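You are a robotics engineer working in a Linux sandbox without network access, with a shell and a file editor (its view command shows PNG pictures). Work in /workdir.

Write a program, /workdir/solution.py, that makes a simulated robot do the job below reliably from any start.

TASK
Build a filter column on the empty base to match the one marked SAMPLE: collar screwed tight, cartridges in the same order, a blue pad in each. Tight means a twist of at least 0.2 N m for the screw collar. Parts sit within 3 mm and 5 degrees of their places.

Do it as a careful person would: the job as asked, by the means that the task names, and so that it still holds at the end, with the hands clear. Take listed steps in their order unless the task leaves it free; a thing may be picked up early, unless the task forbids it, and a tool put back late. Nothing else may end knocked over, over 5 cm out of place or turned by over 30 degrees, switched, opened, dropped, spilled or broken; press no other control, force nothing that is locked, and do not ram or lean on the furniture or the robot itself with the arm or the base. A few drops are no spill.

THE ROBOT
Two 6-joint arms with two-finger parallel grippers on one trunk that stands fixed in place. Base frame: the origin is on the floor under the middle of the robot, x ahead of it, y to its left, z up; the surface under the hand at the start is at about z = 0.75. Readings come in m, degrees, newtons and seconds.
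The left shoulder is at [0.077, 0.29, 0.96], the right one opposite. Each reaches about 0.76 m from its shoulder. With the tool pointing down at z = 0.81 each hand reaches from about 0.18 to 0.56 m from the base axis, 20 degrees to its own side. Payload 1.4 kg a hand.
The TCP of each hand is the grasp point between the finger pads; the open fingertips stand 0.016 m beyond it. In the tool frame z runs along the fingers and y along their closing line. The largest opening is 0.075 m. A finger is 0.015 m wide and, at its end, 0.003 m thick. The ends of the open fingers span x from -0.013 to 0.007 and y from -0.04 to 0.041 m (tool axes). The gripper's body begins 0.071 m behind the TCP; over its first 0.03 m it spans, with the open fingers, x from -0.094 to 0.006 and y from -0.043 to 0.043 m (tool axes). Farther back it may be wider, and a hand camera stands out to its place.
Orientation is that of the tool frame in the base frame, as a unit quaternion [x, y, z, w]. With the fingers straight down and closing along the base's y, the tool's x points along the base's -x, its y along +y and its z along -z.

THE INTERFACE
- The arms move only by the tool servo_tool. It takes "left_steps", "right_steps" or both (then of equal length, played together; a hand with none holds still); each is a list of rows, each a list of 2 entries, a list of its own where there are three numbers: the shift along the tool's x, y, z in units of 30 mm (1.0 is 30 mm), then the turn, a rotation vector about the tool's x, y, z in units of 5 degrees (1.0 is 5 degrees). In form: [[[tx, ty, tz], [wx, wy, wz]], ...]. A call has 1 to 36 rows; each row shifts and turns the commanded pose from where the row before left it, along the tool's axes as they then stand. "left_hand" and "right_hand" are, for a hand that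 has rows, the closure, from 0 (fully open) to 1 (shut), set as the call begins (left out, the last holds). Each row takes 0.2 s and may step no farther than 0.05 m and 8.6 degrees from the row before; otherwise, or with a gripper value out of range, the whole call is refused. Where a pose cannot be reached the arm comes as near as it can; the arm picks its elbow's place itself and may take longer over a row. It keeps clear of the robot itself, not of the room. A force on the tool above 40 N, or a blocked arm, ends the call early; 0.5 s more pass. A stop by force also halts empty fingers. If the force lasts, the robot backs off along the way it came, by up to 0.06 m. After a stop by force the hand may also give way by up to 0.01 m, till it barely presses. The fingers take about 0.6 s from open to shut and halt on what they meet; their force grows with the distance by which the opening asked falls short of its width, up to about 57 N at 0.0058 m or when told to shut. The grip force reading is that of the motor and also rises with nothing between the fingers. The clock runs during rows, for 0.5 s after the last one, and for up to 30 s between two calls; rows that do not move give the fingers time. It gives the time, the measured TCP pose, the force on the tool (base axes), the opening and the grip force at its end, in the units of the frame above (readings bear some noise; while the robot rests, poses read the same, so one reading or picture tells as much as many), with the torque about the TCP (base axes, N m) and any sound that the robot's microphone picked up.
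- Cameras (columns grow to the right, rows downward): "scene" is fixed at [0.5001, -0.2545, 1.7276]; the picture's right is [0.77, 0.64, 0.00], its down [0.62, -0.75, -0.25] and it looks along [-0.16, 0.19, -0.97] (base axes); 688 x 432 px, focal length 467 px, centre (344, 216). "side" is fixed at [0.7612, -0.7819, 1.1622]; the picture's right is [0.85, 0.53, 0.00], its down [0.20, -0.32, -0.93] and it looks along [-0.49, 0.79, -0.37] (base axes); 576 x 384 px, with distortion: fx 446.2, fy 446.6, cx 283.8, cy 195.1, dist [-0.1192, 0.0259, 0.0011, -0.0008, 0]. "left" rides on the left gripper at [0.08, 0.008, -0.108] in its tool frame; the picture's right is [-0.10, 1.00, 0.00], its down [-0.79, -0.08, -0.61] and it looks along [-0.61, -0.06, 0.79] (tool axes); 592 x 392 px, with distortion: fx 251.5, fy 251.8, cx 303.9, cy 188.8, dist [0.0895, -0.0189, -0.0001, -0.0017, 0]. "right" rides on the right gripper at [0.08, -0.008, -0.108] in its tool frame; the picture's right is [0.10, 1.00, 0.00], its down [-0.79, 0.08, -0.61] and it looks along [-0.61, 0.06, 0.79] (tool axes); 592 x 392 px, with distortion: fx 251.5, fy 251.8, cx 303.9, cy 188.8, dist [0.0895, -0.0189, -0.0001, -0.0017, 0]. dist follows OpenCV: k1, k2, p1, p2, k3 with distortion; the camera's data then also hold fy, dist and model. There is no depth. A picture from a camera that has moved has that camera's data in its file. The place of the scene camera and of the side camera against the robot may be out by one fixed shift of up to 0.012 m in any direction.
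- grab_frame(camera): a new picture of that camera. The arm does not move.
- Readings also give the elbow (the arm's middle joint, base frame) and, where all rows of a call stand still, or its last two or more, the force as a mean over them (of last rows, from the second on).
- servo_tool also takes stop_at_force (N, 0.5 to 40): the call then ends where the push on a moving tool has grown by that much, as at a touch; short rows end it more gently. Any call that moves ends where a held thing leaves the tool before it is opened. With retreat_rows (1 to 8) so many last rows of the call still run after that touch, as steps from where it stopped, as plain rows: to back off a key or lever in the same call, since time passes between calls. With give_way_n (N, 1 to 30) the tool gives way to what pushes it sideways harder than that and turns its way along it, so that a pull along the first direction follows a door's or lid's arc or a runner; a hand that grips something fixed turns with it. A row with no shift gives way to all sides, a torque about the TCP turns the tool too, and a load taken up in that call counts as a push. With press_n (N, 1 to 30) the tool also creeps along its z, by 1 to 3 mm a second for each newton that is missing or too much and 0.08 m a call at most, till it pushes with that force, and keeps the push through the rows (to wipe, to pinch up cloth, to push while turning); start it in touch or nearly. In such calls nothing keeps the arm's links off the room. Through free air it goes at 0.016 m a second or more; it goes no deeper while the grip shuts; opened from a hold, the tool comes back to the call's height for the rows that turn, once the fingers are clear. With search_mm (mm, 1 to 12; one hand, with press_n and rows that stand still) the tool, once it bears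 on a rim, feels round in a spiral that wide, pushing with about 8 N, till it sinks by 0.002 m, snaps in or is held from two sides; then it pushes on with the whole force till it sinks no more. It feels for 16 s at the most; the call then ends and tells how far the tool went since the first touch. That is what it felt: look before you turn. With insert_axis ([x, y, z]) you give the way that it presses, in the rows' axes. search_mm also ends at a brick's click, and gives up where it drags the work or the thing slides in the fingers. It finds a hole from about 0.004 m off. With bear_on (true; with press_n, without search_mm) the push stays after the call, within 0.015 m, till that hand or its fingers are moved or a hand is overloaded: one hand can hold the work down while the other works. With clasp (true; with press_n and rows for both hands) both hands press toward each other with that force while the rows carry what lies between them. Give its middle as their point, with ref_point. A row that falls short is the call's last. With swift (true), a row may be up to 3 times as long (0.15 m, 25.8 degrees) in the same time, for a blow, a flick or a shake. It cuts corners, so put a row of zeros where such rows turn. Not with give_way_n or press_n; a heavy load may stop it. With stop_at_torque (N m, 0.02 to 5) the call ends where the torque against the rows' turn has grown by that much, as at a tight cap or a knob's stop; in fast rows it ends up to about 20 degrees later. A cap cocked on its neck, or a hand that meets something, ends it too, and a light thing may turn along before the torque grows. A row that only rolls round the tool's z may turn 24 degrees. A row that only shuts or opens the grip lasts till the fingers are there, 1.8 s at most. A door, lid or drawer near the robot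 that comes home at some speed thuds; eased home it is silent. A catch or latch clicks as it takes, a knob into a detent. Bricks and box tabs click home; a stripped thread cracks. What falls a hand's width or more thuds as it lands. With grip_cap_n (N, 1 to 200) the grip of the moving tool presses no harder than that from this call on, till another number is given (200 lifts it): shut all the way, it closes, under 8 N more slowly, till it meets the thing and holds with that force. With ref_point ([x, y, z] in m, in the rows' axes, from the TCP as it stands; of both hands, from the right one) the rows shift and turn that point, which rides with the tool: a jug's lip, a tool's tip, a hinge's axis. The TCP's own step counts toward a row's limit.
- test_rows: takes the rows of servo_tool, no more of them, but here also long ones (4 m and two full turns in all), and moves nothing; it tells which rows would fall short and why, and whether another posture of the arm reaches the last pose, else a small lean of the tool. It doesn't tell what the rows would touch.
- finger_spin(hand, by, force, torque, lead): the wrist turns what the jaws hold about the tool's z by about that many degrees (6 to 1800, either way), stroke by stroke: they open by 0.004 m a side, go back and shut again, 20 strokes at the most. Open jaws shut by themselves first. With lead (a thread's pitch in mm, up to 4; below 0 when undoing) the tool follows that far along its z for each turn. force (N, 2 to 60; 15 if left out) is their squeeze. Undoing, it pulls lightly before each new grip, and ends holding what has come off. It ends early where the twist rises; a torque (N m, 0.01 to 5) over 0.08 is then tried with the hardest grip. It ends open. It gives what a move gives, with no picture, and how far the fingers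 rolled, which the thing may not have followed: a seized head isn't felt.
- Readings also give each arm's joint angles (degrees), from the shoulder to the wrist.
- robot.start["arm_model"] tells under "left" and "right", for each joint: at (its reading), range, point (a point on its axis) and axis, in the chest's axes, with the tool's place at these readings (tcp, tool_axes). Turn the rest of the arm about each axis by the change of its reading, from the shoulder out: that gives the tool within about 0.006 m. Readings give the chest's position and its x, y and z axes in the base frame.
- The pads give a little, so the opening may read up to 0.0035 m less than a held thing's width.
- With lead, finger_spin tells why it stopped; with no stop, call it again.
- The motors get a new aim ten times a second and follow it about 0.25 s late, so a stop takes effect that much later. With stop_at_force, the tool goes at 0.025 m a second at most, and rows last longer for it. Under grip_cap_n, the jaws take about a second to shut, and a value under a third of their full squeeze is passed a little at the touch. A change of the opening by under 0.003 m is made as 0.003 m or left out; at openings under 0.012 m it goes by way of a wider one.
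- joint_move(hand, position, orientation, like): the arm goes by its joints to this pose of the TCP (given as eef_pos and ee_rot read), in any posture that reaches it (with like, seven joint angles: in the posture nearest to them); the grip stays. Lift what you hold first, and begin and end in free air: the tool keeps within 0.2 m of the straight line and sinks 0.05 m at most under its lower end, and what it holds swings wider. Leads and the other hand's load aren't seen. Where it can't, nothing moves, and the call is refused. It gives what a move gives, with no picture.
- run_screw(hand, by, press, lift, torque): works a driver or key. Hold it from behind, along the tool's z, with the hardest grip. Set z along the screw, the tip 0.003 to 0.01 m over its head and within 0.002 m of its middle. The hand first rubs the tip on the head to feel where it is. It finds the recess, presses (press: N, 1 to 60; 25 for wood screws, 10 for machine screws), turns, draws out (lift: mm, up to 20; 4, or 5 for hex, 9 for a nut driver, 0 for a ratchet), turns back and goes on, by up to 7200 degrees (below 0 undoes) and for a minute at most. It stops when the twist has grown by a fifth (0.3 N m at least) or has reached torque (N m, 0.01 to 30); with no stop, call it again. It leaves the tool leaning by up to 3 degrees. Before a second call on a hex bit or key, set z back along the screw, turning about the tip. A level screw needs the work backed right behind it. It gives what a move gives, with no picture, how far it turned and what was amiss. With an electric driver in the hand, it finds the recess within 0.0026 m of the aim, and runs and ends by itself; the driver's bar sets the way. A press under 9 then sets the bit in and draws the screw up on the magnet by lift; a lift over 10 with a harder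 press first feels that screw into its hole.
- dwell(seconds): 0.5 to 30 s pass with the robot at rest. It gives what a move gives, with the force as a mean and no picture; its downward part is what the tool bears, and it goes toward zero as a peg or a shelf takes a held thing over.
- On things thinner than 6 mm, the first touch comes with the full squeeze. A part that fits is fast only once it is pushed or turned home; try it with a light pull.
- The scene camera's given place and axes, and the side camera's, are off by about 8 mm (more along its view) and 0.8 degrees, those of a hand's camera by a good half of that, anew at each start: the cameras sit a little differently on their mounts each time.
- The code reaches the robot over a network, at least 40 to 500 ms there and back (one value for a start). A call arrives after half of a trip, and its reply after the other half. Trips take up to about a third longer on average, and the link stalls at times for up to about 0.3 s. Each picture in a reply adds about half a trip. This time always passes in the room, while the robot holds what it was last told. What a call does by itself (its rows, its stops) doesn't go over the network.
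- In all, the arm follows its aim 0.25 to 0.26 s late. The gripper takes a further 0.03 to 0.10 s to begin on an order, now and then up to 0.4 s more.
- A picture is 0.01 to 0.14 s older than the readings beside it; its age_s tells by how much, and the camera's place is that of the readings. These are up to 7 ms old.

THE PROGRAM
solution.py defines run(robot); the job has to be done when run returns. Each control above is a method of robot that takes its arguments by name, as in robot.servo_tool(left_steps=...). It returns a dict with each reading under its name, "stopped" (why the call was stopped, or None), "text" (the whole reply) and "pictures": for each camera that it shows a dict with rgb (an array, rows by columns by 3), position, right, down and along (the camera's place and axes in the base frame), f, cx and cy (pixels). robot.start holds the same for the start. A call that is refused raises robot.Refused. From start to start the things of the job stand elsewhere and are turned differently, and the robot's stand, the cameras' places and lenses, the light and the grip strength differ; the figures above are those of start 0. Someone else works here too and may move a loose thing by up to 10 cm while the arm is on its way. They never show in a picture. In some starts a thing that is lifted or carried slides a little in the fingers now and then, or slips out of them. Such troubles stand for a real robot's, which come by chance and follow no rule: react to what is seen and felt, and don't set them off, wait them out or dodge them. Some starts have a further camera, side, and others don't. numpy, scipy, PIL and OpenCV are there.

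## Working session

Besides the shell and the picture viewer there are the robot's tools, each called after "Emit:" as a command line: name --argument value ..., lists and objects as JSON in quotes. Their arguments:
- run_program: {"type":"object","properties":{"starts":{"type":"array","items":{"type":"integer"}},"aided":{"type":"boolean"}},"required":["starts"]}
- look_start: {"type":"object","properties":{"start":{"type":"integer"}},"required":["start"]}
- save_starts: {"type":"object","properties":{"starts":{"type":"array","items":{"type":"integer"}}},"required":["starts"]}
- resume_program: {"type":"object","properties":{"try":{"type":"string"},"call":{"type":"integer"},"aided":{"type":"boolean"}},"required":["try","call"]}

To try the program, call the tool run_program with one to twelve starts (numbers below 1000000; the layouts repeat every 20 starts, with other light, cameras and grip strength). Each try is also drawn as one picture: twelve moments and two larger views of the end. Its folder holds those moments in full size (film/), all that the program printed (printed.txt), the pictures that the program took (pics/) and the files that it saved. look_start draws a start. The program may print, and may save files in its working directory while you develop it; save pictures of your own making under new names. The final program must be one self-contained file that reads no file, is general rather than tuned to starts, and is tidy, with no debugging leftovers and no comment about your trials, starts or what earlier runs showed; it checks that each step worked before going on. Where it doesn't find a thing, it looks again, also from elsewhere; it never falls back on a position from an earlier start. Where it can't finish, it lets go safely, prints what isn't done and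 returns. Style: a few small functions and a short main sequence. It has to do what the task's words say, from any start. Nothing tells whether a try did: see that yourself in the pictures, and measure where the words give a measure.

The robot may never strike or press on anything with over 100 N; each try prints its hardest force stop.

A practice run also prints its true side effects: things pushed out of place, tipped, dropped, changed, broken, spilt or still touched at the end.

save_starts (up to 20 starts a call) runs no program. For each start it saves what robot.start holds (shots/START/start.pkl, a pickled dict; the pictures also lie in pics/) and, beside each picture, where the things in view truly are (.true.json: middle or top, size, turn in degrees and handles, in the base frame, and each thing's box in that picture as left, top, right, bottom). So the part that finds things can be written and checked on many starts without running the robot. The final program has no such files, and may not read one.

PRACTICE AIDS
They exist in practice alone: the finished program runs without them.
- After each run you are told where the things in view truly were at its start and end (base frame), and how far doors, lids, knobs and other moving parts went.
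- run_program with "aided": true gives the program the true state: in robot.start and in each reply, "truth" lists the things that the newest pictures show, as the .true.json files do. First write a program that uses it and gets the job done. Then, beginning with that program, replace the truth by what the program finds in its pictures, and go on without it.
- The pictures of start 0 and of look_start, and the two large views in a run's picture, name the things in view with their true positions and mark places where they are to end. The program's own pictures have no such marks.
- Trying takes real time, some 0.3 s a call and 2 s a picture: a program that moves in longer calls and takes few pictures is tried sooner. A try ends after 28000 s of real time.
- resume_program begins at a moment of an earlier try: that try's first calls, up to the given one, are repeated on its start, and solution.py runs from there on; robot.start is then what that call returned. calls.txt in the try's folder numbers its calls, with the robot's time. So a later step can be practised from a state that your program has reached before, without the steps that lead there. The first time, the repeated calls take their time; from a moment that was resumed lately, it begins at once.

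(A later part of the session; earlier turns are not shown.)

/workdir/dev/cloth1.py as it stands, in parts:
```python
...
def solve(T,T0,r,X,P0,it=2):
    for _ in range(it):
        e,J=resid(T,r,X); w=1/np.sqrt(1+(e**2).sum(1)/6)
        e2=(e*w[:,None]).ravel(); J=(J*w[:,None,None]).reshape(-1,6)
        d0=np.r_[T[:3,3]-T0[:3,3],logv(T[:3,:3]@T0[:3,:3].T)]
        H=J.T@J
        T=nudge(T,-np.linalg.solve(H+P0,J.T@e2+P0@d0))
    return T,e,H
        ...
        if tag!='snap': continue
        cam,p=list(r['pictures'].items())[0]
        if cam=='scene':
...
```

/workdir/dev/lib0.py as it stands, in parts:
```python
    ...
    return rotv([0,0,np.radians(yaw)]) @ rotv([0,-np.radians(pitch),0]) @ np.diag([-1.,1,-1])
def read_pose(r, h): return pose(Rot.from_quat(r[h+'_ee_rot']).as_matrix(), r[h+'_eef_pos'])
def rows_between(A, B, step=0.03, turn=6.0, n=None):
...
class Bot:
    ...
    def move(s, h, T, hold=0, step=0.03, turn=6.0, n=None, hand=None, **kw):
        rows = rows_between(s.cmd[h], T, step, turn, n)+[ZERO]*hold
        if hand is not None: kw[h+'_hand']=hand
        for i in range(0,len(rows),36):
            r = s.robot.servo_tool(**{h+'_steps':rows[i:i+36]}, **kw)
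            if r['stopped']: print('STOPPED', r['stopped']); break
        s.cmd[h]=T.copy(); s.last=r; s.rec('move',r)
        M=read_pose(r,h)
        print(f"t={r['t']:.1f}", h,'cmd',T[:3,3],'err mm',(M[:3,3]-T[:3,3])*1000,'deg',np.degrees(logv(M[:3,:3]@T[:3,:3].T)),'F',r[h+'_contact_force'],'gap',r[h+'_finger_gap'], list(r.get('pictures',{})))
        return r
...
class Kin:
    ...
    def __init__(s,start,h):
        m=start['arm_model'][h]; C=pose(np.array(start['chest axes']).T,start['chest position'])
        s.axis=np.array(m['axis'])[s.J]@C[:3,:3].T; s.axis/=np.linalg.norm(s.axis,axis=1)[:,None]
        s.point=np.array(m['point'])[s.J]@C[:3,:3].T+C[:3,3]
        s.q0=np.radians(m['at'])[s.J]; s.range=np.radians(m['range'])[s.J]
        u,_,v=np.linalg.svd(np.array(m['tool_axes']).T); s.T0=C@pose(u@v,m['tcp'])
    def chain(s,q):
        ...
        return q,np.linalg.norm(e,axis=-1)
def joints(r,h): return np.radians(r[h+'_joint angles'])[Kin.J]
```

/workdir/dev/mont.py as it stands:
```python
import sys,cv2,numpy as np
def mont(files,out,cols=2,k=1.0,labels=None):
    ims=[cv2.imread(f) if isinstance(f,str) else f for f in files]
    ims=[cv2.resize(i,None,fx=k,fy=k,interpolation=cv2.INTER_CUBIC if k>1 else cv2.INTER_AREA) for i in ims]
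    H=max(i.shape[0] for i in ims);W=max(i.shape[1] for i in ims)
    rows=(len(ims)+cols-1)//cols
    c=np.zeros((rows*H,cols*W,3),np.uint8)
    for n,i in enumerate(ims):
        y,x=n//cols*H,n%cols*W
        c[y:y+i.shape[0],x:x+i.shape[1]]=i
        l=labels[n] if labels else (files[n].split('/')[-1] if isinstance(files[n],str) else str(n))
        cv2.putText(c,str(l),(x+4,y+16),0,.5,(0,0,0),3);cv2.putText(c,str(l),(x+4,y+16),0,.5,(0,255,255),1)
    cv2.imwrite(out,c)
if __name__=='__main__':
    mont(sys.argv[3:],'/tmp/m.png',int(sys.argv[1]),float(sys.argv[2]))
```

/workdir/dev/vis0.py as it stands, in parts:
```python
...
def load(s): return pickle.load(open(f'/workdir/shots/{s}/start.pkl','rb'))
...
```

View /tmp/m.png

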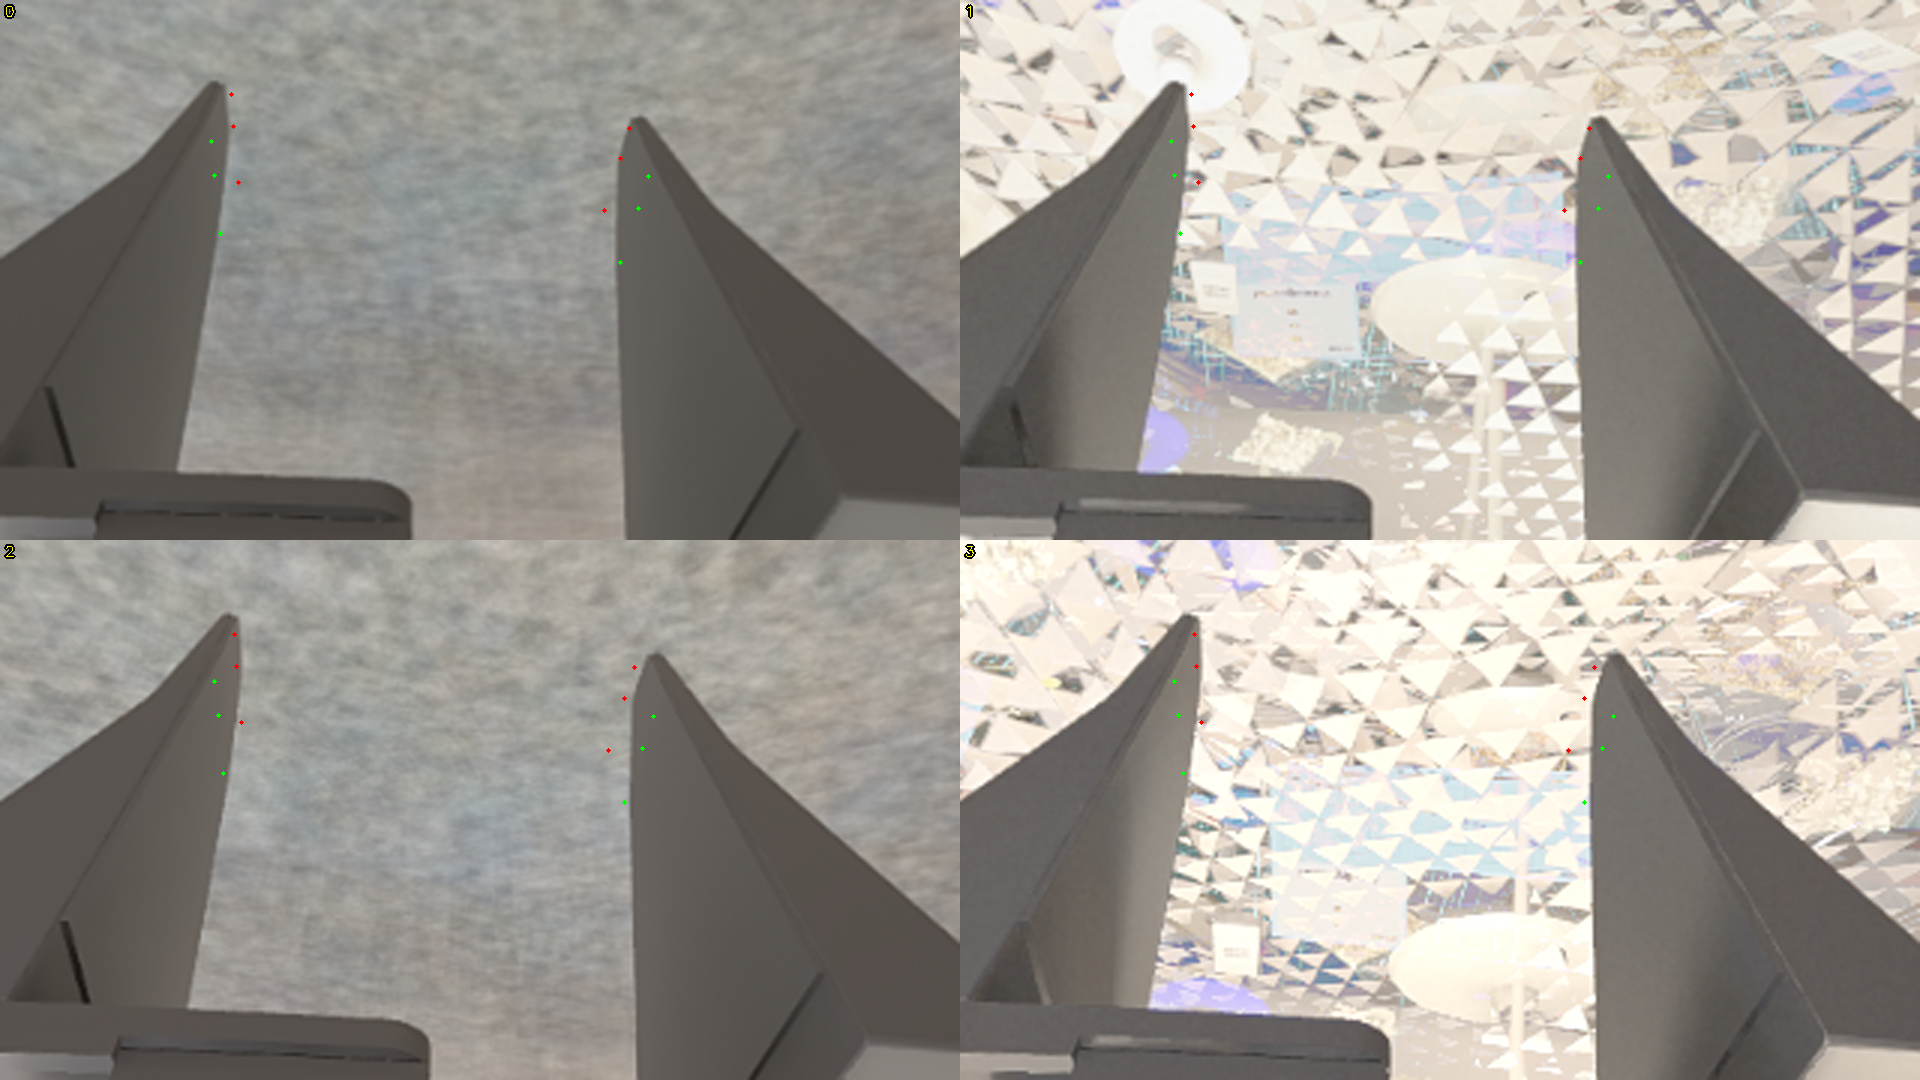

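```bash
cd /workdir/dev; cat > core.py <<'E'
import cv2
import numpy as np
from scipy.spatial import cKDTree
from scipy.spatial.transform import Rotation

TABLE = 0.75
HANDS = ("right", "left")
UP = np.array([0.0, 0.0, 1.0])
STILL = [[0, 0, 0], [0, 0, 0]]


class Trouble(Exception):
    """A step that could not be done."""


# ---------------------------------------------------------------- geometry

def turn(vector):
    return Rotation.from_rotvec(vector).as_matrix()


def turn_of(matrix):
    return Rotation.from_matrix(matrix.reshape(-1, 3, 3)).as_rotvec().reshape(matrix.shape[:-1])


def pose(rotation=np.eye(3), position=(0, 0, 0)):
    T = np.eye(4)
    T[:3, :3], T[:3, 3] = rotation, position
    return T


def apply(T, points):
    return points @ np.swapaxes(T[..., :3, :3], -1, -2) + (T[:3, 3] if T.ndim == 2 else T[..., None, :3, 3])


def nudged(T, change):
    """T shifted by change[:3] and turned about its own origin by change[3:], in base axes."""
    return pose(turn(change[3:]) @ T[:3, :3], T[:3, 3] + change[:3])


def raised(T, height):
    return pose(T[:3, :3], T[:3, 3] + height * UP)


def offset(T, start):
    """The change that takes start to T."""
    relative = T[..., :3, :3] @ np.swapaxes(start[..., :3, :3], -1, -2)
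    return np.concatenate([T[..., :3, 3] - start[..., :3, 3], turn_of(relative)], -1)


def cross_matrix(v):
    return np.cross(np.eye(3), v[..., None, :])


def tool_axes(yaw, pitch):
    """Fingers down, leaning by pitch toward the heading yaw (degrees); they close level."""
    return turn(np.radians([0, 0, yaw])) @ turn(np.radians([0, -pitch, 0])) @ np.diag([-1.0, 1.0, -1.0])


def peak_shift(before, at, after):
    return 0.5 * (after - before) / np.maximum(2 * at - after - before, 1e-9)


# ---------------------------------------------------------------- pictures

class View:
    """A picture and the pose of its camera (x right, y down, z along)."""

    def __init__(self, picture):
        self.rgb = np.ascontiguousarray(picture["rgb"])
        axes = np.array([picture["right"], picture["down"], picture["along"]]).T
        self.given = self.T = pose(Rotation.from_matrix(axes).as_matrix(), picture["position"])
        self.f = np.array([picture["f"], picture.get("fy", picture["f"])], float)
        self.centre = np.array([picture["cx"], picture["cy"]], float)
        self.dist = np.array(picture.get("dist", np.zeros(5)), float)

    def project(self, points):
        """Pixels of points; those behind or far beside the camera land outside the picture."""
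        local = (points - self.T[:3, 3]) @ self.T[:3, :3]
        x, y = (np.clip(local[..., i] / np.maximum(local[..., 2], 1e-4), -1.4, 1.4) for i in (0, 1))
        k1, k2, p1, p2, k3 = self.dist
        r2 = x * x + y * y
        gain = 1 + r2 * (k1 + r2 * (k2 + r2 * k3))
        bent = [x * gain + 2 * p1 * x * y + p2 * (r2 + 2 * x * x), y * gain + p1 * (r2 + 2 * y * y) + 2 * p2 * x * y]
        return np.stack(bent, -1) * self.f + self.centre

    def rays(self, pixels):
        normal = ((pixels - self.centre) / self.f).reshape(-1, 1, 2)
        straight = cv2.undistortPointsIter(normal, np.eye(3), self.dist, None, None, (3, 20, 1e-7))[:, 0]
        return np.c_[straight, np.ones(len(straight))]

    def inside(self, pixels, margin=1):
        return ((pixels > margin) & (pixels < np.array(self.rgb.shape[1::-1]) - 1 - margin)).all(-1)


def sample(image, pixels):
    flat = pixels.reshape(-1, pixels.shape[-2], 2).astype(np.float32)
    return cv2.remap(image, flat, None, cv2.INTER_LINEAR).reshape(pixels.shape[:-1] + image.shape[2:])


def on_table(T, rays, height=TABLE):
    way = rays @ T[:3, :3].T
    return T[:3, 3] + way * ((height - T[2, 3]) / np.minimum(way[:, 2:], -1e-3))


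def cloth_corners(view, reach):
    """Rays to the points where the triangles of the table cloth meet, found in a view from straight above."""
    step = 0.0012
    low = np.maximum(view.T[:2, 3] - reach, [0.2, -0.9])
    high = np.minimum(view.T[:2, 3] + reach, [1.1, 0.6])
    x, y = np.meshgrid(np.arange(low[0], high[0], step), np.arange(low[1], high[1], step), indexing="ij")
    pixels = view.project(np.stack([x, y, np.full_like(x, TABLE)], -1))
    grey = sample(cv2.cvtColor(view.rgb, cv2.COLOR_RGB2GRAY).astype(np.float32), pixels)
    seen = cv2.erode(view.inside(pixels).astype(np.uint8), np.ones((15, 15)), borderValue=0) > 0
    u, v = np.mgrid[-11:12, -11:12]
    ring = (u * u + v * v) * np.exp(-(u * u + v * v) / 28.0)
    ring, angle = ring / ring.sum(), 3 * np.arctan2(u, v)
    mean, square, cos, sin = (cv2.filter2D(image, -1, kernel) for image, kernel in (
        (grey, ring), (grey * grey, ring), (grey, ring * np.cos(angle)), (grey, ring * np.sin(angle))))
    score = 2 * (cos ** 2 + sin ** 2) / (np.maximum(square - mean ** 2, 0) + 25)
    i, j = np.nonzero(seen & (score > 0.6) & (score == cv2.dilate(score, np.ones((9, 9)))))
    if not len(i):
        return np.zeros((0, 3))
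    points = np.c_[x[i, j] + step * peak_shift(score[i - 1, j], score[i, j], score[i + 1, j]),
                   y[i, j] + step * peak_shift(score[i, j - 1], score[i, j], score[i, j + 1]), np.full(len(i), TABLE)]
    local = apply(np.linalg.inv(view.T), points)
    return local / local[:, 2:]


def corner_errors(T, rays, points):
    """Misfit of rays and table points in units of its noise, and its derivatives by the camera's pose."""
    way = points - T[:3, 3]
    local = way @ T[:3, :3]
    normal = local[:, :2] / local[:, 2:]
    slope = np.concatenate([np.tile(np.eye(2), (len(way), 1, 1)), -normal[..., None]], 2) / local[:, 2, None, None]
    slope = slope @ T[:3, :3].T
    noise = 0.0003 ** 2 * slope[..., :2] @ np.swapaxes(slope[..., :2], 1, 2) + 0.0006 ** 2 * np.eye(2)
    whiten = np.linalg.inv(np.linalg.cholesky(noise))
    error = (whiten @ (normal - rays[:, :2])[..., None])[..., 0]
    return error, whiten @ np.concatenate([-slope, slope @ cross_matrix(way)], 2)


def softened(error, slope):
    """Errors and derivatives as flat least squares terms, with little weight on outliers."""
    weight = 1 / np.sqrt(1 + (error ** 2).sum(1) / 4)
    return (error * weight[:, None]).ravel(), (slope * weight[:, None, None]).reshape(-1, slope.shape[-1])


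def match_corners(guess, spread, rays, corners):
    """Pairs rays with the map's corners. The cloth repeats, but its waviness tells the repeats apart."""
    tree, prior, hits = cKDTree(corners), np.linalg.inv(spread), on_table(guess, rays)
    company = (np.minimum(cKDTree(hits).query_ball_point(hits, 0.045, return_length=True), 7)
               + 0.6 * np.minimum(tree.query_ball_point(hits, 0.06, return_length=True), 14))
    seed = np.argmin(np.linalg.norm(hits - guess[:3, 3], axis=1) - 0.03 * company)
    order = np.argsort(np.linalg.norm(hits - hits[seed], axis=1))
    vague = np.sqrt(np.diag(spread)[:3].max()) > 0.004 or np.sqrt(np.diag(spread)[3:].max()) > 0.015

    def improved(T, i, j, soft=True):
        for _ in range(2):
            error, slope = corner_errors(T, rays[i], corners[j])
            error, slope = softened(error, slope) if soft else (error.ravel(), slope.reshape(-1, 6))
            T = nudged(T, -np.linalg.solve(slope.T @ slope + prior, slope.T @ error + prior @ offset(T, guess)))
        return T

    found = []
    for start in tree.query_ball_point(hits[seed], 0.07) if vague else [None]:
        T = guess if start is None else improved(guess, [seed], [start], soft=False)
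        for count in (5, 9, 16, 30, 60, 120, 999, 999):
            distance, j = tree.query(on_table(T, rays[order[:count]]))
            i, j = order[:count][distance < 0.008], j[distance < 0.008]
            T = improved(T, i, j) if len(i) > 1 else T
        if len(i) >= 10:
            found.append((np.exp(-(corner_errors(T, rays[i], corners[j])[0] ** 2).sum(1) / 4).sum(), T, i, j))
    if not found:
        return None
    score, T, i, j = max(found, key=lambda entry: entry[0])
    rivals = [other[0] for other in found if np.linalg.norm(other[1][:3, 3] - T[:3, 3]) > 0.01]
    return (T, i, j) if score > max(0.55 * len(i), 1.35 * max(rivals, default=0)) else None


class Calibration:
    """A Kalman filter over the errors of the scene camera and of both arms, fed by sights of the cloth."""

    SLACK = np.array([0.0005] * 3 + [0.0015] * 3)

    def __init__(self):
        arm = np.r_[np.radians([0.6, 0.8, 0.8, 2.5, 2.5, 2.5]),            # joint zeros
                    [0.002] * 3, np.radians([1.0, 1.0, 0.3]),               # the arm's foot
                    np.radians([0.0, 0.1, 0.1, 0.5, 0.5, 0.5]) + 1e-6,      # sag for each N m
                    np.radians([0.15] * 6),                                 # play
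                    [0.004] * 3, np.radians([0.5] * 3)]                     # camera mount
        self.x = np.zeros(66)
        self.spread = np.diag(np.r_[[0.012] * 3, np.radians([1.0] * 3), arm, arm] ** 2)
        self.slot = {"right": slice(6, 36), "left": slice(36, 66)}
        self.scene = self.rays = None

    def map_from(self, scene):
        self.scene, self.rays = scene, cloth_corners(scene, 1.0)

    def scene_pose(self, change=0):
        return nudged(self.scene.given, self.x[:6] + change)

    def absorb(self, design, error):
        """The update for whitened errors that change with x by design."""
        gain = self.spread @ design.T @ np.linalg.inv(design @ self.spread @ design.T + np.eye(len(error)))
        self.x -= gain @ error
        self.spread = self.spread - gain @ design @ self.spread
        self.spread = (self.spread + self.spread.T) / 2

    def fix_map(self):
        self.absorb(np.eye(6, 66) * 1e5, np.zeros(6))

    def locate(self, arm, view):
        """Sets the true pose of a hand camera's view and learns from it. False if the cloth did not tell."""
        view.T, by_arm = arm.camera_pose(view)
        design = np.zeros((12, 66))
        design[:6, self.slot[arm.name]], design[6:, :6] = by_arm, np.eye(6)
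        slack = np.diag(self.SLACK ** 2)
        rays = cloth_corners(view, min(0.7, 4 * (view.T[2, 3] - TABLE)))
        corners = on_table(self.scene_pose(), self.rays)
        spread = design[:6] @ self.spread @ design[:6].T + 4 * slack + self.spread[:6, :6]
        match = match_corners(view.T, spread, rays, corners) if len(rays) >= 10 else None
        if match is None:
            return False
        T, i, j = match
        error, slope = corner_errors(T, rays[i], corners[j])
        moves = np.stack([on_table(self.scene_pose(1e-4 * e), self.rays[j]) - corners[j] for e in np.eye(6)], -1) / 1e-4
        error, slope = softened(error, np.concatenate([slope, -slope[..., :3] @ moves], 2))
        basis, slope = np.linalg.qr(slope)
        error = basis.T @ error - slope[:, :6] @ offset(T, view.T)
        whiten = np.linalg.inv(np.linalg.cholesky(np.eye(12) + slope[:, :6] @ slack @ slope[:, :6].T))
        before = self.x.copy()
        self.absorb(whiten @ slope @ design, whiten @ error)
        change = design @ (self.x - before)
        rest = -slack @ slope[:, :6].T @ whiten.T @ whiten @ (error + slope @ change)
        view.T = nudged(view.T, change[:6] + rest)
        return True


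# ---------------------------------------------------------------- arms

class Arm:
    """One arm. Joint vectors q are true angles; `aim` and `reading` are angles as the motors count them."""

    JOINTS = [0, 1, 3, 4, 5, 6]
    FRICTION = np.radians([0.25, 1.1, 1.1, 0.7, 0.5, 0.5])

    def __init__(self, robot, name, calibration):
        self.robot, self.name, self.calibration = robot, name, calibration
        start, model = robot.start, robot.start["arm_model"][name]
        chest = pose(Rotation.from_matrix(np.array(start["chest axes"]).T).as_matrix(), start["chest position"])
        self.axes = np.array(model["axis"])[self.JOINTS] @ chest[:3, :3].T
        self.axes /= np.linalg.norm(self.axes, axis=1, keepdims=True)
        self.points = apply(chest, np.array(model["point"])[self.JOINTS])
        self.home = np.radians(model["at"])[self.JOINTS]
        self.limits = np.radians(model["range"])[self.JOINTS].T
        self.tool = chest @ pose(Rotation.from_matrix(np.array(model["tool_axes"]).T).as_matrix(), model["tcp"])
        self.reading = self.aim = self.home
        self.take(start)
        self.aim = self.reading
        self.mount = np.linalg.inv(self.forward(self.reading)[0]) @ View(start["pictures"][name]).given

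    # kinematics

    def forward(self, q):
        """The tool's pose, its Jacobian and a point on each joint's axis."""
        T, axes, points = np.broadcast_to(np.eye(4), q.shape[:-1] + (4, 4)), [], []
        for i, (axis, point) in enumerate(zip(self.axes, self.points)):
            axes.append(T[..., :3, :3] @ axis)
            points.append(T[..., :3, :3] @ point + T[..., :3, 3])
            twist, angle = np.zeros((4, 4)), (q[..., i] - self.home[i])[..., None, None]
            twist[:3, :3], twist[:3, 3] = cross_matrix(axis), np.cross(point, axis)
            T = T @ (np.eye(4) + np.sin(angle) * twist + (1 - np.cos(angle)) * twist @ twist)
        T, axes, points = T @ self.tool, np.stack(axes, -2), np.stack(points, -2)
        jacobian = np.concatenate([np.cross(axes, T[..., None, :3, 3] - points), axes], -1)
        return T, np.swapaxes(jacobian, -1, -2), points

    def inverse(self, T, q):
        """Joint angles for the poses T, and whether they reach them."""
        q, weight = np.broadcast_to(q, T.shape[:-2] + (6,)), np.array([1, 1, 1, 0.2, 0.2, 0.2])
        for _ in range(20):
            reached, jacobian, _ = self.forward(q)
            error, jacobian = offset(T, reached) * weight, jacobian * weight[:, None]
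            if np.abs(error).max() < 1e-6:
                break
            across = np.swapaxes(jacobian, -1, -2)
            step = np.linalg.solve(across @ jacobian + 1e-5 * np.eye(6), across @ error[..., None])[..., 0]
            q = np.clip(q + step / np.maximum(1, np.abs(step).max(-1, keepdims=True) / 0.4), *self.limits)
        return q, np.abs(error).max(-1) < 2e-4

    # the calibrated model

    @property
    def errors(self):
        return self.calibration.x[self.calibration.slot[self.name]].reshape(5, 6)

    def foot(self):
        return nudged(pose(position=self.points[0]), self.errors[1]) @ pose(position=-self.points[0])

    def weight_torque(self, q):
        T, jacobian, p = self.forward(q)
        masses = ((1.4, (p[..., 1, :] + p[..., 2, :]) / 2, 2), (1.0, (p[..., 2, :] + p[..., 3, :]) / 2, 3),
                  (0.7, p[..., 4, :], 4), (0.9, (T @ [-0.044, 0, -0.11, 1])[..., :3], 6))
        axes = np.swapaxes(jacobian[..., 3:, :], -1, -2)
        return sum((np.cross(at[..., None, :] - p, -9.81 * kg * UP) * axes).sum(-1) * (np.arange(6) < carriers)
                   for kg, at, carriers in masses)

    def bend(self, q, drive):
        """True angles less read ones; drive is the way each joint was last pushed."""
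        return self.errors[0] + self.errors[2] * self.weight_torque(q) + self.errors[3] * drive

    @property
    def drive(self):
        return np.tanh(2 * (self.aim - self.reading) / self.FRICTION)

    @property
    def q(self):
        return self.reading + self.bend(self.reading, self.drive)

    def pose_at(self, q):
        return self.foot() @ self.forward(q)[0]

    def joints_for(self, T, q):
        return self.inverse(np.linalg.inv(self.foot()) @ T, q)

    @property
    def T(self):
        return self.pose_at(self.q)

    @property
    def lens(self):
        """The camera's true pose in the tool frame."""
        return nudged(self.mount, self.errors[4])

    def camera_pose(self, view):
        """The expected pose of the camera that took the view, and its derivatives by this arm's errors."""
        reading = self.inverse(view.given @ np.linalg.inv(self.mount), self.reading)[0]
        tool, jacobian, _ = self.forward(reading + self.bend(reading, self.drive))
        T = self.foot() @ tool @ self.lens

        def lever(origin):
            return np.block([[np.eye(3), cross_matrix(origin - T[:3, 3])], [np.zeros((3, 3)), np.eye(3)]])

        joints = lever((self.foot() @ tool)[:3, 3]) @ np.kron(np.eye(2), self.foot()[:3, :3]) @ jacobian
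        return T, np.hstack([joints, lever(self.points[0]), joints * self.weight_torque(reading), joints * self.drive,
                             np.kron(np.eye(2), (self.foot() @ tool)[:3, :3])])

    # the controls

    def take(self, reply):
        self.reply = reply
        T = pose(Rotation.from_quat(reply[self.name + "_ee_rot"]).as_matrix(), reply[self.name + "_eef_pos"])
        self.reading = self.inverse(T, np.radians(reply[self.name + "_joint angles"])[self.JOINTS])[0]
        self.gap = reply[self.name + "_finger_gap"]

    def rows(self, aims):
        T = self.forward(np.vstack([self.aim, aims]))[0]
        steps = np.linalg.inv(T[:-1]) @ T[1:]
        return np.stack([steps[:, :3, 3] / 0.03, np.degrees(turn_of(steps[:, :3, :3])) / 5], 1).tolist()

    def send(self, aims, opening=None, **options):
        """Plays motor aims as rows; returns why it stopped early, if it did."""
        if opening is not None:
            options[self.name + "_hand"] = float(np.clip(1 - opening / 0.075, 0, 1))
        for first in range(0, len(aims), 36):
            part = np.asarray(aims[first:first + 36])
            self.take(self.robot.servo_tool(**{self.name + "_steps": self.rows(part)}, **options))
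            self.aim = part[-1]
            if self.reply["stopped"]:
                return self.reply["stopped"]
        return None

    def aims_for(self, path):
        """Motor aims for a path of true angles: each joint is led by as much as its friction holds it back."""
        path, lead, aims = np.asarray(path), self.aim - self.reading, []
        lead = np.clip(lead, -1.5 * self.FRICTION, 1.5 * self.FRICTION)
        for step in np.diff(np.vstack([self.q, path]), axis=0):
            lead = np.where(np.abs(step) > np.radians(0.04), np.sign(step) * np.maximum(
                self.FRICTION, np.sign(step) * lead), lead)
            aims.append(lead)
        aims = np.array(aims)
        return path - self.bend(path, np.tanh(2 * aims / self.FRICTION)) + aims

    def sweep(self, goal, start=None, pace=1.0):
        """A path that is straight in joint space, easing in and out."""
        start = self.q if start is None else start
        T = self.forward(np.linspace(start, goal, 9))[0]
        steps = offset(T[1:], T[:-1])
        length = 8 * max(np.linalg.norm(steps[:, :3], axis=1).max() / 0.04, np.linalg.norm(steps[:, 3:], axis=1).max() / 0.1)
        share = np.linspace(0, 1, int(1.5 * length / pace) + 3)[1:, None]
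        return start + (goal - start) * share ** 2 * (3 - 2 * share)

    def line(self, T, step=0.01, start=None):
        """A path that takes the tool straight to T, or None."""
        start = self.q if start is None else start
        here = self.pose_at(start)
        change = offset(T, here)
        count = int(max(np.linalg.norm(change[:3]) / step, np.linalg.norm(change[3:]) / (4 * step))) + 1
        path, reached = self.joints_for(np.array([nudged(here, change * k / count) for k in range(1, count + 1)]), start)
        return path if reached.all() else None

    def follow(self, path, opening=None):
        return self.send(self.aims_for(path), opening)

    def look(self):
        view = View(self.robot.grab_frame(camera=self.name)["pictures"][self.name])
        view.located = self.calibration.locate(self, view)
        return view
E
cat > harness.py <<'E'

import pickle, os, time, sys
np.set_printoptions(precision=4, suppress=True, linewidth=200)
class Rec:
    def __init__(s, robot):
        s.robot=robot; s.start=robot.start; s.Refused=robot.Refused; s.log=[('start',{},robot.start)]; s.out=open('notes.txt','w')
    def __getattr__(s,name):
        def call(**kw):
            r=getattr(s.robot,name)(**kw); s.log.append((name,kw,r)); return r
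        return call
    def note(s,*a):
        print(f'[{len(s.log)-1}]',*a,file=s.out,flush=True)
    def save(s): pickle.dump(s.log,open('log.pkl','wb'))
def run(robot):
    rec=Rec(robot)
    try: experiment(rec)
    except Exception:
        import traceback; traceback.print_exc(file=sys.stdout)
    finally: rec.save()
E
cat > t_core.py <<'E'
from core import *
import pickle,time
np.set_printoptions(precision=3, suppress=True, linewidth=200)
for st in (0,1):
    L=pickle.load(open(f'../runs/003_start{st}/log.pkl','rb'))
    class R: start=L[0][1]
    cal=Calibration(); arm=Arm(R,'right',cal); n=0
    for tag,r,cmd in L:
        if tag=='move': arm.take(r); arm.aim=arm.inverse(cmd['right'],arm.reading)[0]
        if tag=='snap':
            cam,p=list(r['pictures'].items())[0]; v=View(p)
            if cam=='scene': cal.map_from(v)
            if cam=='right':
                T0=arm.camera_pose(v)[0]; t=time.time(); ok=cal.locate(arm,v); n+=1
                d=offset(v.T,T0)
                if n==8: cal.fix_map()
                if n<12 or n%5==0 or not ok: print(n,ok,(d[:3]*1000).round(1),np.degrees(d[3:]).round(2),'%.2fs'%(time.time()-t))
    print(cal.x[:3]*1000,np.degrees(cal.x[3:6])); print(np.degrees(arm.errors[[0,2,3]]),arm.errors[[1,4],:3]*1000,np.degrees(arm.errors[[1,4],3:]),sep='\n')
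E
python3 t_core.py
```

```text
1 True [ 5.4 -2.8 -6.3] [ 0.51 -3.73  1.94] 0.17s
2 True [-3.7  6.4  0.5] [-1.01  0.13 -0.84] 0.20s
3 True [3.7 2.7 9.9] [ 0.69 -4.14  0.06] 0.18s
4 True [ -9.9  -8.3 -12.5] [0.21 2.97 0.8 ] 0.17s
5 True [11.7 10.5 14.4] [-2.64 -0.61  0.84] 0.18s
6 True [ 5.3 -3.2  4.4] [ 0.85 -3.03 -0.6 ] 0.19s
7 True [ 0.4 -0.   2.1] [ 0.08 -0.24  0.01] 0.18s
8 True [ 1.1 -0.7  0.6] [ 0.32 -0.04  0.03] 0.21s
9 True [ 3.6  0.1 -0.6] [ 0.12 -0.47  0.04] 0.14s
10 True [-0.6  0.6  4.5] [ 0.29 -0.6   0.05] 0.12s
11 False [0. 0. 0.] [0. 0. 0.] 0.11s
12 False [0. 0. 0.] [0. 0. 0.] 0.12s
14 False [0. 0. 0.] [0. 0. 0.] 0.12s
15 True [ 0.7 -0.3  1.4] [ 0.11 -0.46  0.05] 0.14s
18 False [0. 0. 0.] [0. 0. 0.] 0.13s
20 True [1.5 1.  1.5] [-0.2   0.37 -0.04] 0.14s
21 False [0. 0. 0.] [0. 0. 0.] 0.11s
23 False [0. 0. 0.] [0. 0. 0.] 0.15s
25 True [-0.7  0.3 -0.1] [-0.19  0.69  0.08] 0.13s
27 False [0. 0. 0.] [0. 0. 0.] 0.13s
29 False [0. 0. 0.] [0. 0. 0.] 0.12s
30 True [-0.4  1.8 -0.6] [-0.11  0.18  0.16] 0.13s
33 False [0. 0. 0.] [0. 0. 0.] 0.13s
35 True [-1.3  0.6  0.2] [0.13 0.57 0.05] 0.13s
40 True [-0.1  0.6 -0.3] [0.02 0.79 0.22] 0.12s
45 True [ 1.  -0.9 -1. ] [ 0.13  0.05 -0.25] 0.12s
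50 True [ 0.2 -0.1 -0. ] [0.04 0.01 0.09] 0.14s
53 False [0. 0. 0.] [0. 0. 0.] 0.14s
55 True [ 0.  -0.9 -1.9] [-0.21  0.56 -0.06] 0.14s
[16.419 -3.581 -0.374] [ 0.626  0.775 -1.268]
[[ 0.115  0.724 -1.074 -4.561 -0.164 -0.579]
 [ 0.    -0.062  0.417  0.204  1.091  0.001]
 [-0.114  0.173 -0.107  0.021 -0.103 -0.068]]
[[-1.256  0.211  3.217]
 [-4.697 -0.293  0.261]]
[[ 0.151 -0.988 -0.024]
 [-0.069  0.234 -0.31 ]]
1 True [-0.4 -0.7  2.4] [-1.14  1.06  2.16] 0.16s
2 True [1.7 1.3 3.1] [-0.66 -0.38 -0.16] 0.19s
3 True [ 0.3 -1.   0.1] [ 0.15 -0.04  0.13] 0.19s
4 True [-0.5 -0.7 -0.3] [-0.01  0.55  0.33] 0.18s
5 True [-0.9 -0.2 -0.3] [ 0.19 -0.04 -0.04] 0.18s
6 True [-1.4 -0.5  0.4] [-0.05  0.27  0.07] 0.18s
7 True [ 0.1 -0.1 -0. ] [ 0.02 -0.05 -0.02] 0.18s
8 True [ 0.1 -0.1  0.1] [0.02 0.03 0.03] 0.19s
9 True [-0.2  0.2  0.1] [ 0.01 -0.04  0.06] 0.14s
10 True [-1.1 -0.2  0.5] [-0.09  0.05  0.07] 0.12s
11 True [-1.   0.5 -0.6] [ 0.07  0.11 -0.01] 0.11s
15 False [0. 0. 0.] [0. 0. 0.] 0.15s
20 True [0.3 0.  0.3] [ 0.03 -0.05 -0.02] 0.14s
25 True [ 0.  -0.5 -0.3] [-0.02  0.02 -0.13] 0.12s
27 False [0. 0. 0.] [0. 0. 0.] 0.13s
30 True [0.5 0.2 0. ] [ 0.04 -0.02  0.04] 0.13s
35 True [ 0.3 -0.3 -0.1] [-0.05 -0.01 -0.03] 0.13s
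40 True [ 0.   0.2 -0.4] [-0.02 -0.03  0.08] 0.11s
45 True [-0.2  0.4  0.5] [-0.02 -0.04 -0.06] 0.12s
50 True [ 0.2  0.3 -0.1] [0.01 0.02 0.06] 0.14s
55 True [ 0.2  0.1 -0.1] [-0.01  0.01 -0.04] 0.15s
[ -2.278 -15.387   5.771] [ 0.695 -0.371  0.081]
[[ 0.242  0.398  0.116  1.312  1.236 -2.122]
 [ 0.     0.044  0.022  0.235  0.628 -0.001]
 [-0.131 -0.058  0.016 -0.009 -0.097 -0.051]]
[[ 0.647  0.058 -0.719]
 [-5.01  -0.673 -0.26 ]]
[[ 0.237 -1.057  0.048]
 [ 0.251 -0.148 -0.049]]
```

```bash
cd /workdir/dev; cat > t_core2.py <<'E'
from core import *
import core,pickle,time
np.set_printoptions(precision=3, suppress=True, linewidth=200)
mc=core.match_corners
def spy(guess,spread,rays,corners):
    m=mc(guess,spread,rays,corners)
    if m:
        e=corner_errors(m[0],rays[m[1]],corners[m[2]])[0]; d=offset(m[0],guess)
        print('   n',len(rays),len(m[1]),'score %.0f'%np.exp(-(e**2).sum(1)/4).sum(),(d[:3]*1000).round(1),np.degrees(d[3:]).round(2),np.sqrt(np.diag(spread))*1000)
    return m
core.match_corners=spy
for st in (0,):
    L=pickle.load(open(f'../runs/003_start{st}/log.pkl','rb'))
    class R: start=L[0][1]
    cal=Calibration(); arm=Arm(R,'right',cal); n=0
    for tag,r,cmd in L:
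        if tag=='move': arm.take(r); arm.aim=arm.inverse(cmd['right'],arm.reading)[0]
        if tag=='snap':
            cam,p=list(r['pictures'].items())[0]; v=View(p)
            if cam=='scene': cal.map_from(v)
            if cam=='right':
                ok=cal.locate(arm,v); n+=1; d=offset(v.T,v.given)
                print(n,ok,(d[:3]*1000).round(1),np.degrees(d[3:]).round(2),cal.x[:3]*1000,np.degrees(cal.x[3:6]),np.degrees(arm.reading),np.degrees(arm.aim-arm.reading))
                if n==6: break
E
python3 t_core2.py
```

```text
   n 243 179 score 153 [  6.6 -12.2  -7.2] [ 0.39 -3.81  2.11] [14.655 14.586 15.011 51.034 57.117 49.366]
1 True [ 5.4 -2.8 -6.3] [ 0.51 -3.73  1.94] [ 6.596 -0.845  2.038] [ 0.6    0.434 -0.213] [-0.183 13.265 96.865 70.68  89.547 -0.08 ] [ 0.194  0.562 -1.031 -0.334  0.456  0.083]
   n 148 142 score 135 [-10.1   4.2   0.2] [-0.99  0.12 -0.16] [ 8.451  9.101 13.322 13.559 14.659 23.093]
2 True [ 6.3 10.9  0.1] [ 1.   -3.31  1.17] [12.099  1.779  3.298] [ 0.533  0.443 -0.895] [ 29.519  47.78   55.254  67.117  82.132 -42.788] [ 0.056  1.316 -1.466  1.003 -0.801 -0.798]
   n 198 163 score 153 [ 5.9  1.2 13.1] [ 0.68 -4.14  0.14] [ 5.81   7.105  9.354  5.075  9.676 18.54 ]
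3 True [13.9  9.6  8. ] [ 1.16 -7.57  1.34] [ 9.885  2.382 -8.628] [ 0.563  0.455 -0.986] [  9.734  61.088  25.744  83.374  83.73  -28.353] [-0.079 -2.788  4.687 -2.803  0.539  0.496]
   n 138 53 score 51 [ -7.7   0.5 -11. ] [0.32 2.94 0.16] [ 4.679  6.527  7.161  5.79   6.705 15.532]
4 True [ 5.6 -7.5 -7.1] [-0.11 -3.66  2.19] [  7.882  -5.641 -15.518] [ 0.529  0.561 -0.309] [-10.481  32.358  74.823  65.032  94.448  27.858] [-0.331 -1.579  0.806 -0.653  0.585  0.516]
   n 188 163 score 153 [ 9.  1. 14.] [-2.66 -0.6   0.9 ] [ 4.031  6.447  4.968  7.053  5.843 13.839]
5 True [10.4  8.5  1.8] [-0.89 -3.69  1.67] [ 11.269   3.413 -13.605] [ 0.571  0.581 -0.361] [ -8.533  31.164  75.918  47.445  60.355 -47.164] [ 0.003  1.395 -1.36   0.787 -0.864 -0.715]
   n 124 68 score 63 [ 3.8 -0.7  2.3] [ 0.89 -3.    0.12] [ 3.943  5.855  3.252  4.169  5.415 13.005]
6 True [7.3 0.2 4.3] [ 0.7  -3.15  1.22] [14.592 -1.724 -1.935] [ 0.59   0.685 -1.065] [ 14.511  27.688  89.647  30.113 112.345  31.759] [ 0.195  0.931 -0.712  0.398  0.956  0.631]
```

```bash
cd /workdir/dev; cat > t_core3.py <<'E'
from core import *
import core,pickle,time
np.set_printoptions(precision=2, suppress=True, linewidth=200)
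for st in (0,1):
    L=pickle.load(open(f'../runs/003_start{st}/log.pkl','rb'))
    out=pickle.load(open(f'/tmp/cal{st}.pkl','rb'))[0]
    class R: start=L[0][1]
    cal=Calibration(); arm=Arm(R,'right',cal); rows=[]
    for o in out[:46]:
        arm.take(o['read']); arm.aim=arm.inverse(o['cmd'],arm.reading)[0]
        T,J,_=arm.forward(arm.reading); d=offset(o['T'],o['T0'])[3:]
        rows.append((arm.weight_torque(arm.reading)[3],o['k'],np.degrees(np.arccos(-T[2,2])),np.degrees(np.linalg.solve(J[3:,3:],d)),arm.weight_torque(arm.reading)[4:],np.degrees(arm.aim-arm.reading),o['sc']/o['sec'],o['read']['right_contact_force']))
    rows.sort(key=lambda r:r[0])
    for r in rows[:2]+rows[-6:]+[r for r in rows if r[1]==11]: print('%.2f k%d pitch %.1f'%r[:3],*r[3:6],'%.1f'%r[6],r[7])
E
python3 t_core3.py; sed -n 5,8p ../runs/003_start0/printed.txt;  sed -n 5,8p ../runs/003_start1/printed.txt
```

```text
0.25 k7 pitch 0.9 [-3.79 -0.37 -2.11] [0. 0.] [ 0.19  0.56 -1.03 -0.33  0.46  0.08] 3.0 [-8.0, -0.2, -2.7]
0.39 k95 pitch 4.5 [-3.78 -0.03 -2.27] [-0.01 -0.  ] [-0.06  0.95 -0.74  0.28  1.    0.59] 2.0 [-8.0, -6.1, -4.4]
1.07 k29 pitch 37.3 [-3.06 -0.85 -1.94] [ 0.16 -0.  ] [ 0.14 -1.24  1.35 -1.31 -0.64 -0.62] 2.1 [6.2, -1.6, 2.5]
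1.09 k21 pitch 34.1 [-3.89 -0.97 -2.42] [-0.1 -0. ] [ 0.05  0.73 -0.29  0.44  0.82  0.6 ] 2.4 [-10.0, -5.6, -4.2]
1.10 k17 pitch 38.8 [-4.17 -1.11 -2.24] [-0.16 -0.  ] [ 0.19  0.93 -0.71  0.4   0.96  0.63] 2.0 [-9.7, -3.8, -2.0]
1.11 k63 pitch 38.4 [-4.28 -1.35 -2.46] [-0.15 -0.  ] [ 0.02 -0.93  0.97 -0.74  1.14  0.87] 2.0 [6.7, 1.6, 3.5]
1.11 k71 pitch 32.8 [-3.27 -0.96 -2.2 ] [ 0.05 -0.  ] [-0.28 -1.5   1.49 -1.61 -0.54 -0.59] 2.3 [6.8, 0.5, 2.6]
1.11 k43 pitch 33.1 [-3.4  -0.74 -2.  ] [ 0.06 -0.  ] [ 0.33  0.84 -0.78  0.72 -0.33 -0.49] 2.4 [-10.5, -0.4, -4.3]
0.55 k11 pitch 11.6 [-7.48 -0.21 -2.34] [ 0.05 -0.  ] [-0.08 -2.79  4.69 -2.8   0.54  0.5 ] 1.1 [9.9, 1.9, 1.6]
0.26 k7 pitch 0.3 [ 1.1   1.35 -2.08] [ 0. -0.] [ 0.25  1.18 -1.3  -0.11  0.23  0.02] 3.2 [-8.0, -0.5, -2.4]
0.39 k95 pitch 4.5 [ 1.49  2.01 -2.2 ] [-0.01  0.  ] [ 0.08  1.36 -1.52  0.58  0.92  0.73] 2.7 [-7.7, -5.9, -5.2]
1.07 k29 pitch 37.4 [ 1.18  1.21 -1.81] [0.16 0.  ] [ 0.3  -1.21  1.03 -0.93 -0.55 -0.62] 2.2 [6.8, -3.0, 2.8]
1.09 k21 pitch 34.1 [ 1.55  1.64 -2.51] [-0.1  0. ] [ 0.04  1.25 -1.11  0.75  0.85  0.7 ] 2.9 [-10.2, -5.8, -3.6]
1.10 k63 pitch 38.3 [ 1.48  1.21 -2.6 ] [-0.15  0.  ] [-0.46 -1.06  0.73 -0.63  0.92  0.79] 2.1 [5.5, 3.0, 4.0]
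1.11 k43 pitch 32.8 [ 1.35  1.51 -2.13] [0.06 0.  ] [ 0.22  1.   -0.78  0.23 -0.34 -0.34] 2.5 [-10.9, -0.9, -4.7]
1.11 k17 pitch 39.1 [ 1.6   1.4  -2.33] [-0.16  0.  ] [ 0.23  1.36 -1.32  0.97  0.87  0.87] 1.9 [-9.4, -3.8, -1.5]
1.11 k71 pitch 32.9 [ 1.46  1.34 -2.32] [0.05 0.  ] [-0.34 -1.43  1.09 -1.17 -0.64 -0.51] 2.7 [8.8, 1.2, 3.3]
0.60 k11 pitch 13.3 [ 1.28  1.31 -2.39] [0.05 0.  ] [-0.    1.06 -0.66  0.71  0.31  0.56] 3.0 [-13.1, -2.1, -4.0]
t=17.4 right cmd [ 0.4784 -0.0683  0.8916] err mm [ 0.4717 -2.4716  4.0761] deg [-0.2109 -0.9684 -0.9662] F [-12.3, -7.8, -2.7] gap 0.075 []
t=19.8 right cmd [ 0.5485 -0.2209  0.9195] err mm [ 0.1812  1.987  -3.1598] deg [0.2932 0.9148 0.6611] F [9.9, 1.9, 1.6] gap 0.075 []
t=23.5 right cmd [ 0.4615 -0.3704  0.9305] err mm [ 0.3856  3.7046 -7.0669] deg [0.765  1.3499 0.9257] F [9.0, -1.8, 1.3] gap 0.075 []
t=27.6 right cmd [ 0.5476 -0.3162  0.9428] err mm [-2.6058 -1.7512  3.8214] deg [-0.584  -0.3807 -0.9293] F [-10.2, 3.0, -4.3] gap 0.075 []
t=17.2 right cmd [ 0.4784 -0.0683  0.8916] err mm [ 0.1717 -2.1716  5.9761] deg [ 0.0497 -0.9155 -1.0452] F [-12.9, -6.7, -3.1] gap 0.0749 []
t=19.5 right cmd [ 0.5485 -0.2209  0.9195] err mm [1.7812 0.887  6.0402] deg [ 0.3939 -1.1254  0.6113] F [-13.1, -2.1, -4.0] gap 0.0749 []
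t=23.2 right cmd [ 0.4615 -0.3704  0.9305] err mm [ 0.4856  2.5046 -6.3669] deg [0.8792 1.2987 0.79  ] F [10.3, -0.5, 1.5] gap 0.0749 []
t=27.2 right cmd [ 0.5476 -0.3162  0.9428] err mm [-1.9058 -3.9512  3.9214] deg [-0.7853 -0.2668 -1.2673] F [-11.2, 2.5, -3.4] gap 0.0749 []
```

```bash
cd /workdir/dev; python3 - <<'E'
from core import *
import pickle
from mont import mont
np.set_printoptions(precision=2, suppress=True, linewidth=200)
ims=[]
for st in (0,1):
    L=pickle.load(open(f'../runs/003_start{st}/log.pkl','rb'))
    class R: start=L[0][1]
    cal=Calibration(); arm=Arm(R,'right',cal); D=[]
    for k in range(7,98,2):
        arm.take(L[k-1][1]); v=View(L[k][1]['pictures']['right']); d=offset(v.given,arm.forward(arm.reading)[0]@arm.mount); D.append(np.r_[d[:3]*1000,np.degrees(d[3:])])
        if k==11: print(D[-1],L[k][1]['pictures']['right']['age_s']); ims.append(v.rgb[:,:,::-1].copy())
    print(np.mean(D,0),np.std(D,0))
mont(ims,'/tmp/m.png',2,1)
E
sed -n 8,12p ../runs/003_start0/calls.txt
```

```text
[ 0.63  0.15  0.05 -0.06  0.1  -0.1 ] 0.042
[ 0.2  -0.04  0.   -0.01  0.06 -0.05] [0.59 0.31 0.19 0.06 0.04 0.06]
[-0.49 -0.65  0.18 -0.06  0.1  -0.05] 0.049
[-0.07 -0.22 -0.23  0.05  0.05 -0.07] [0.35 0.64 0.27 0.06 0.05 0.06]
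8 17.4 s servo_tool
9 17.5 s grab_frame
10 19.8 s servo_tool
11 19.8 s grab_frame
12 23.5 s servo_tool
```

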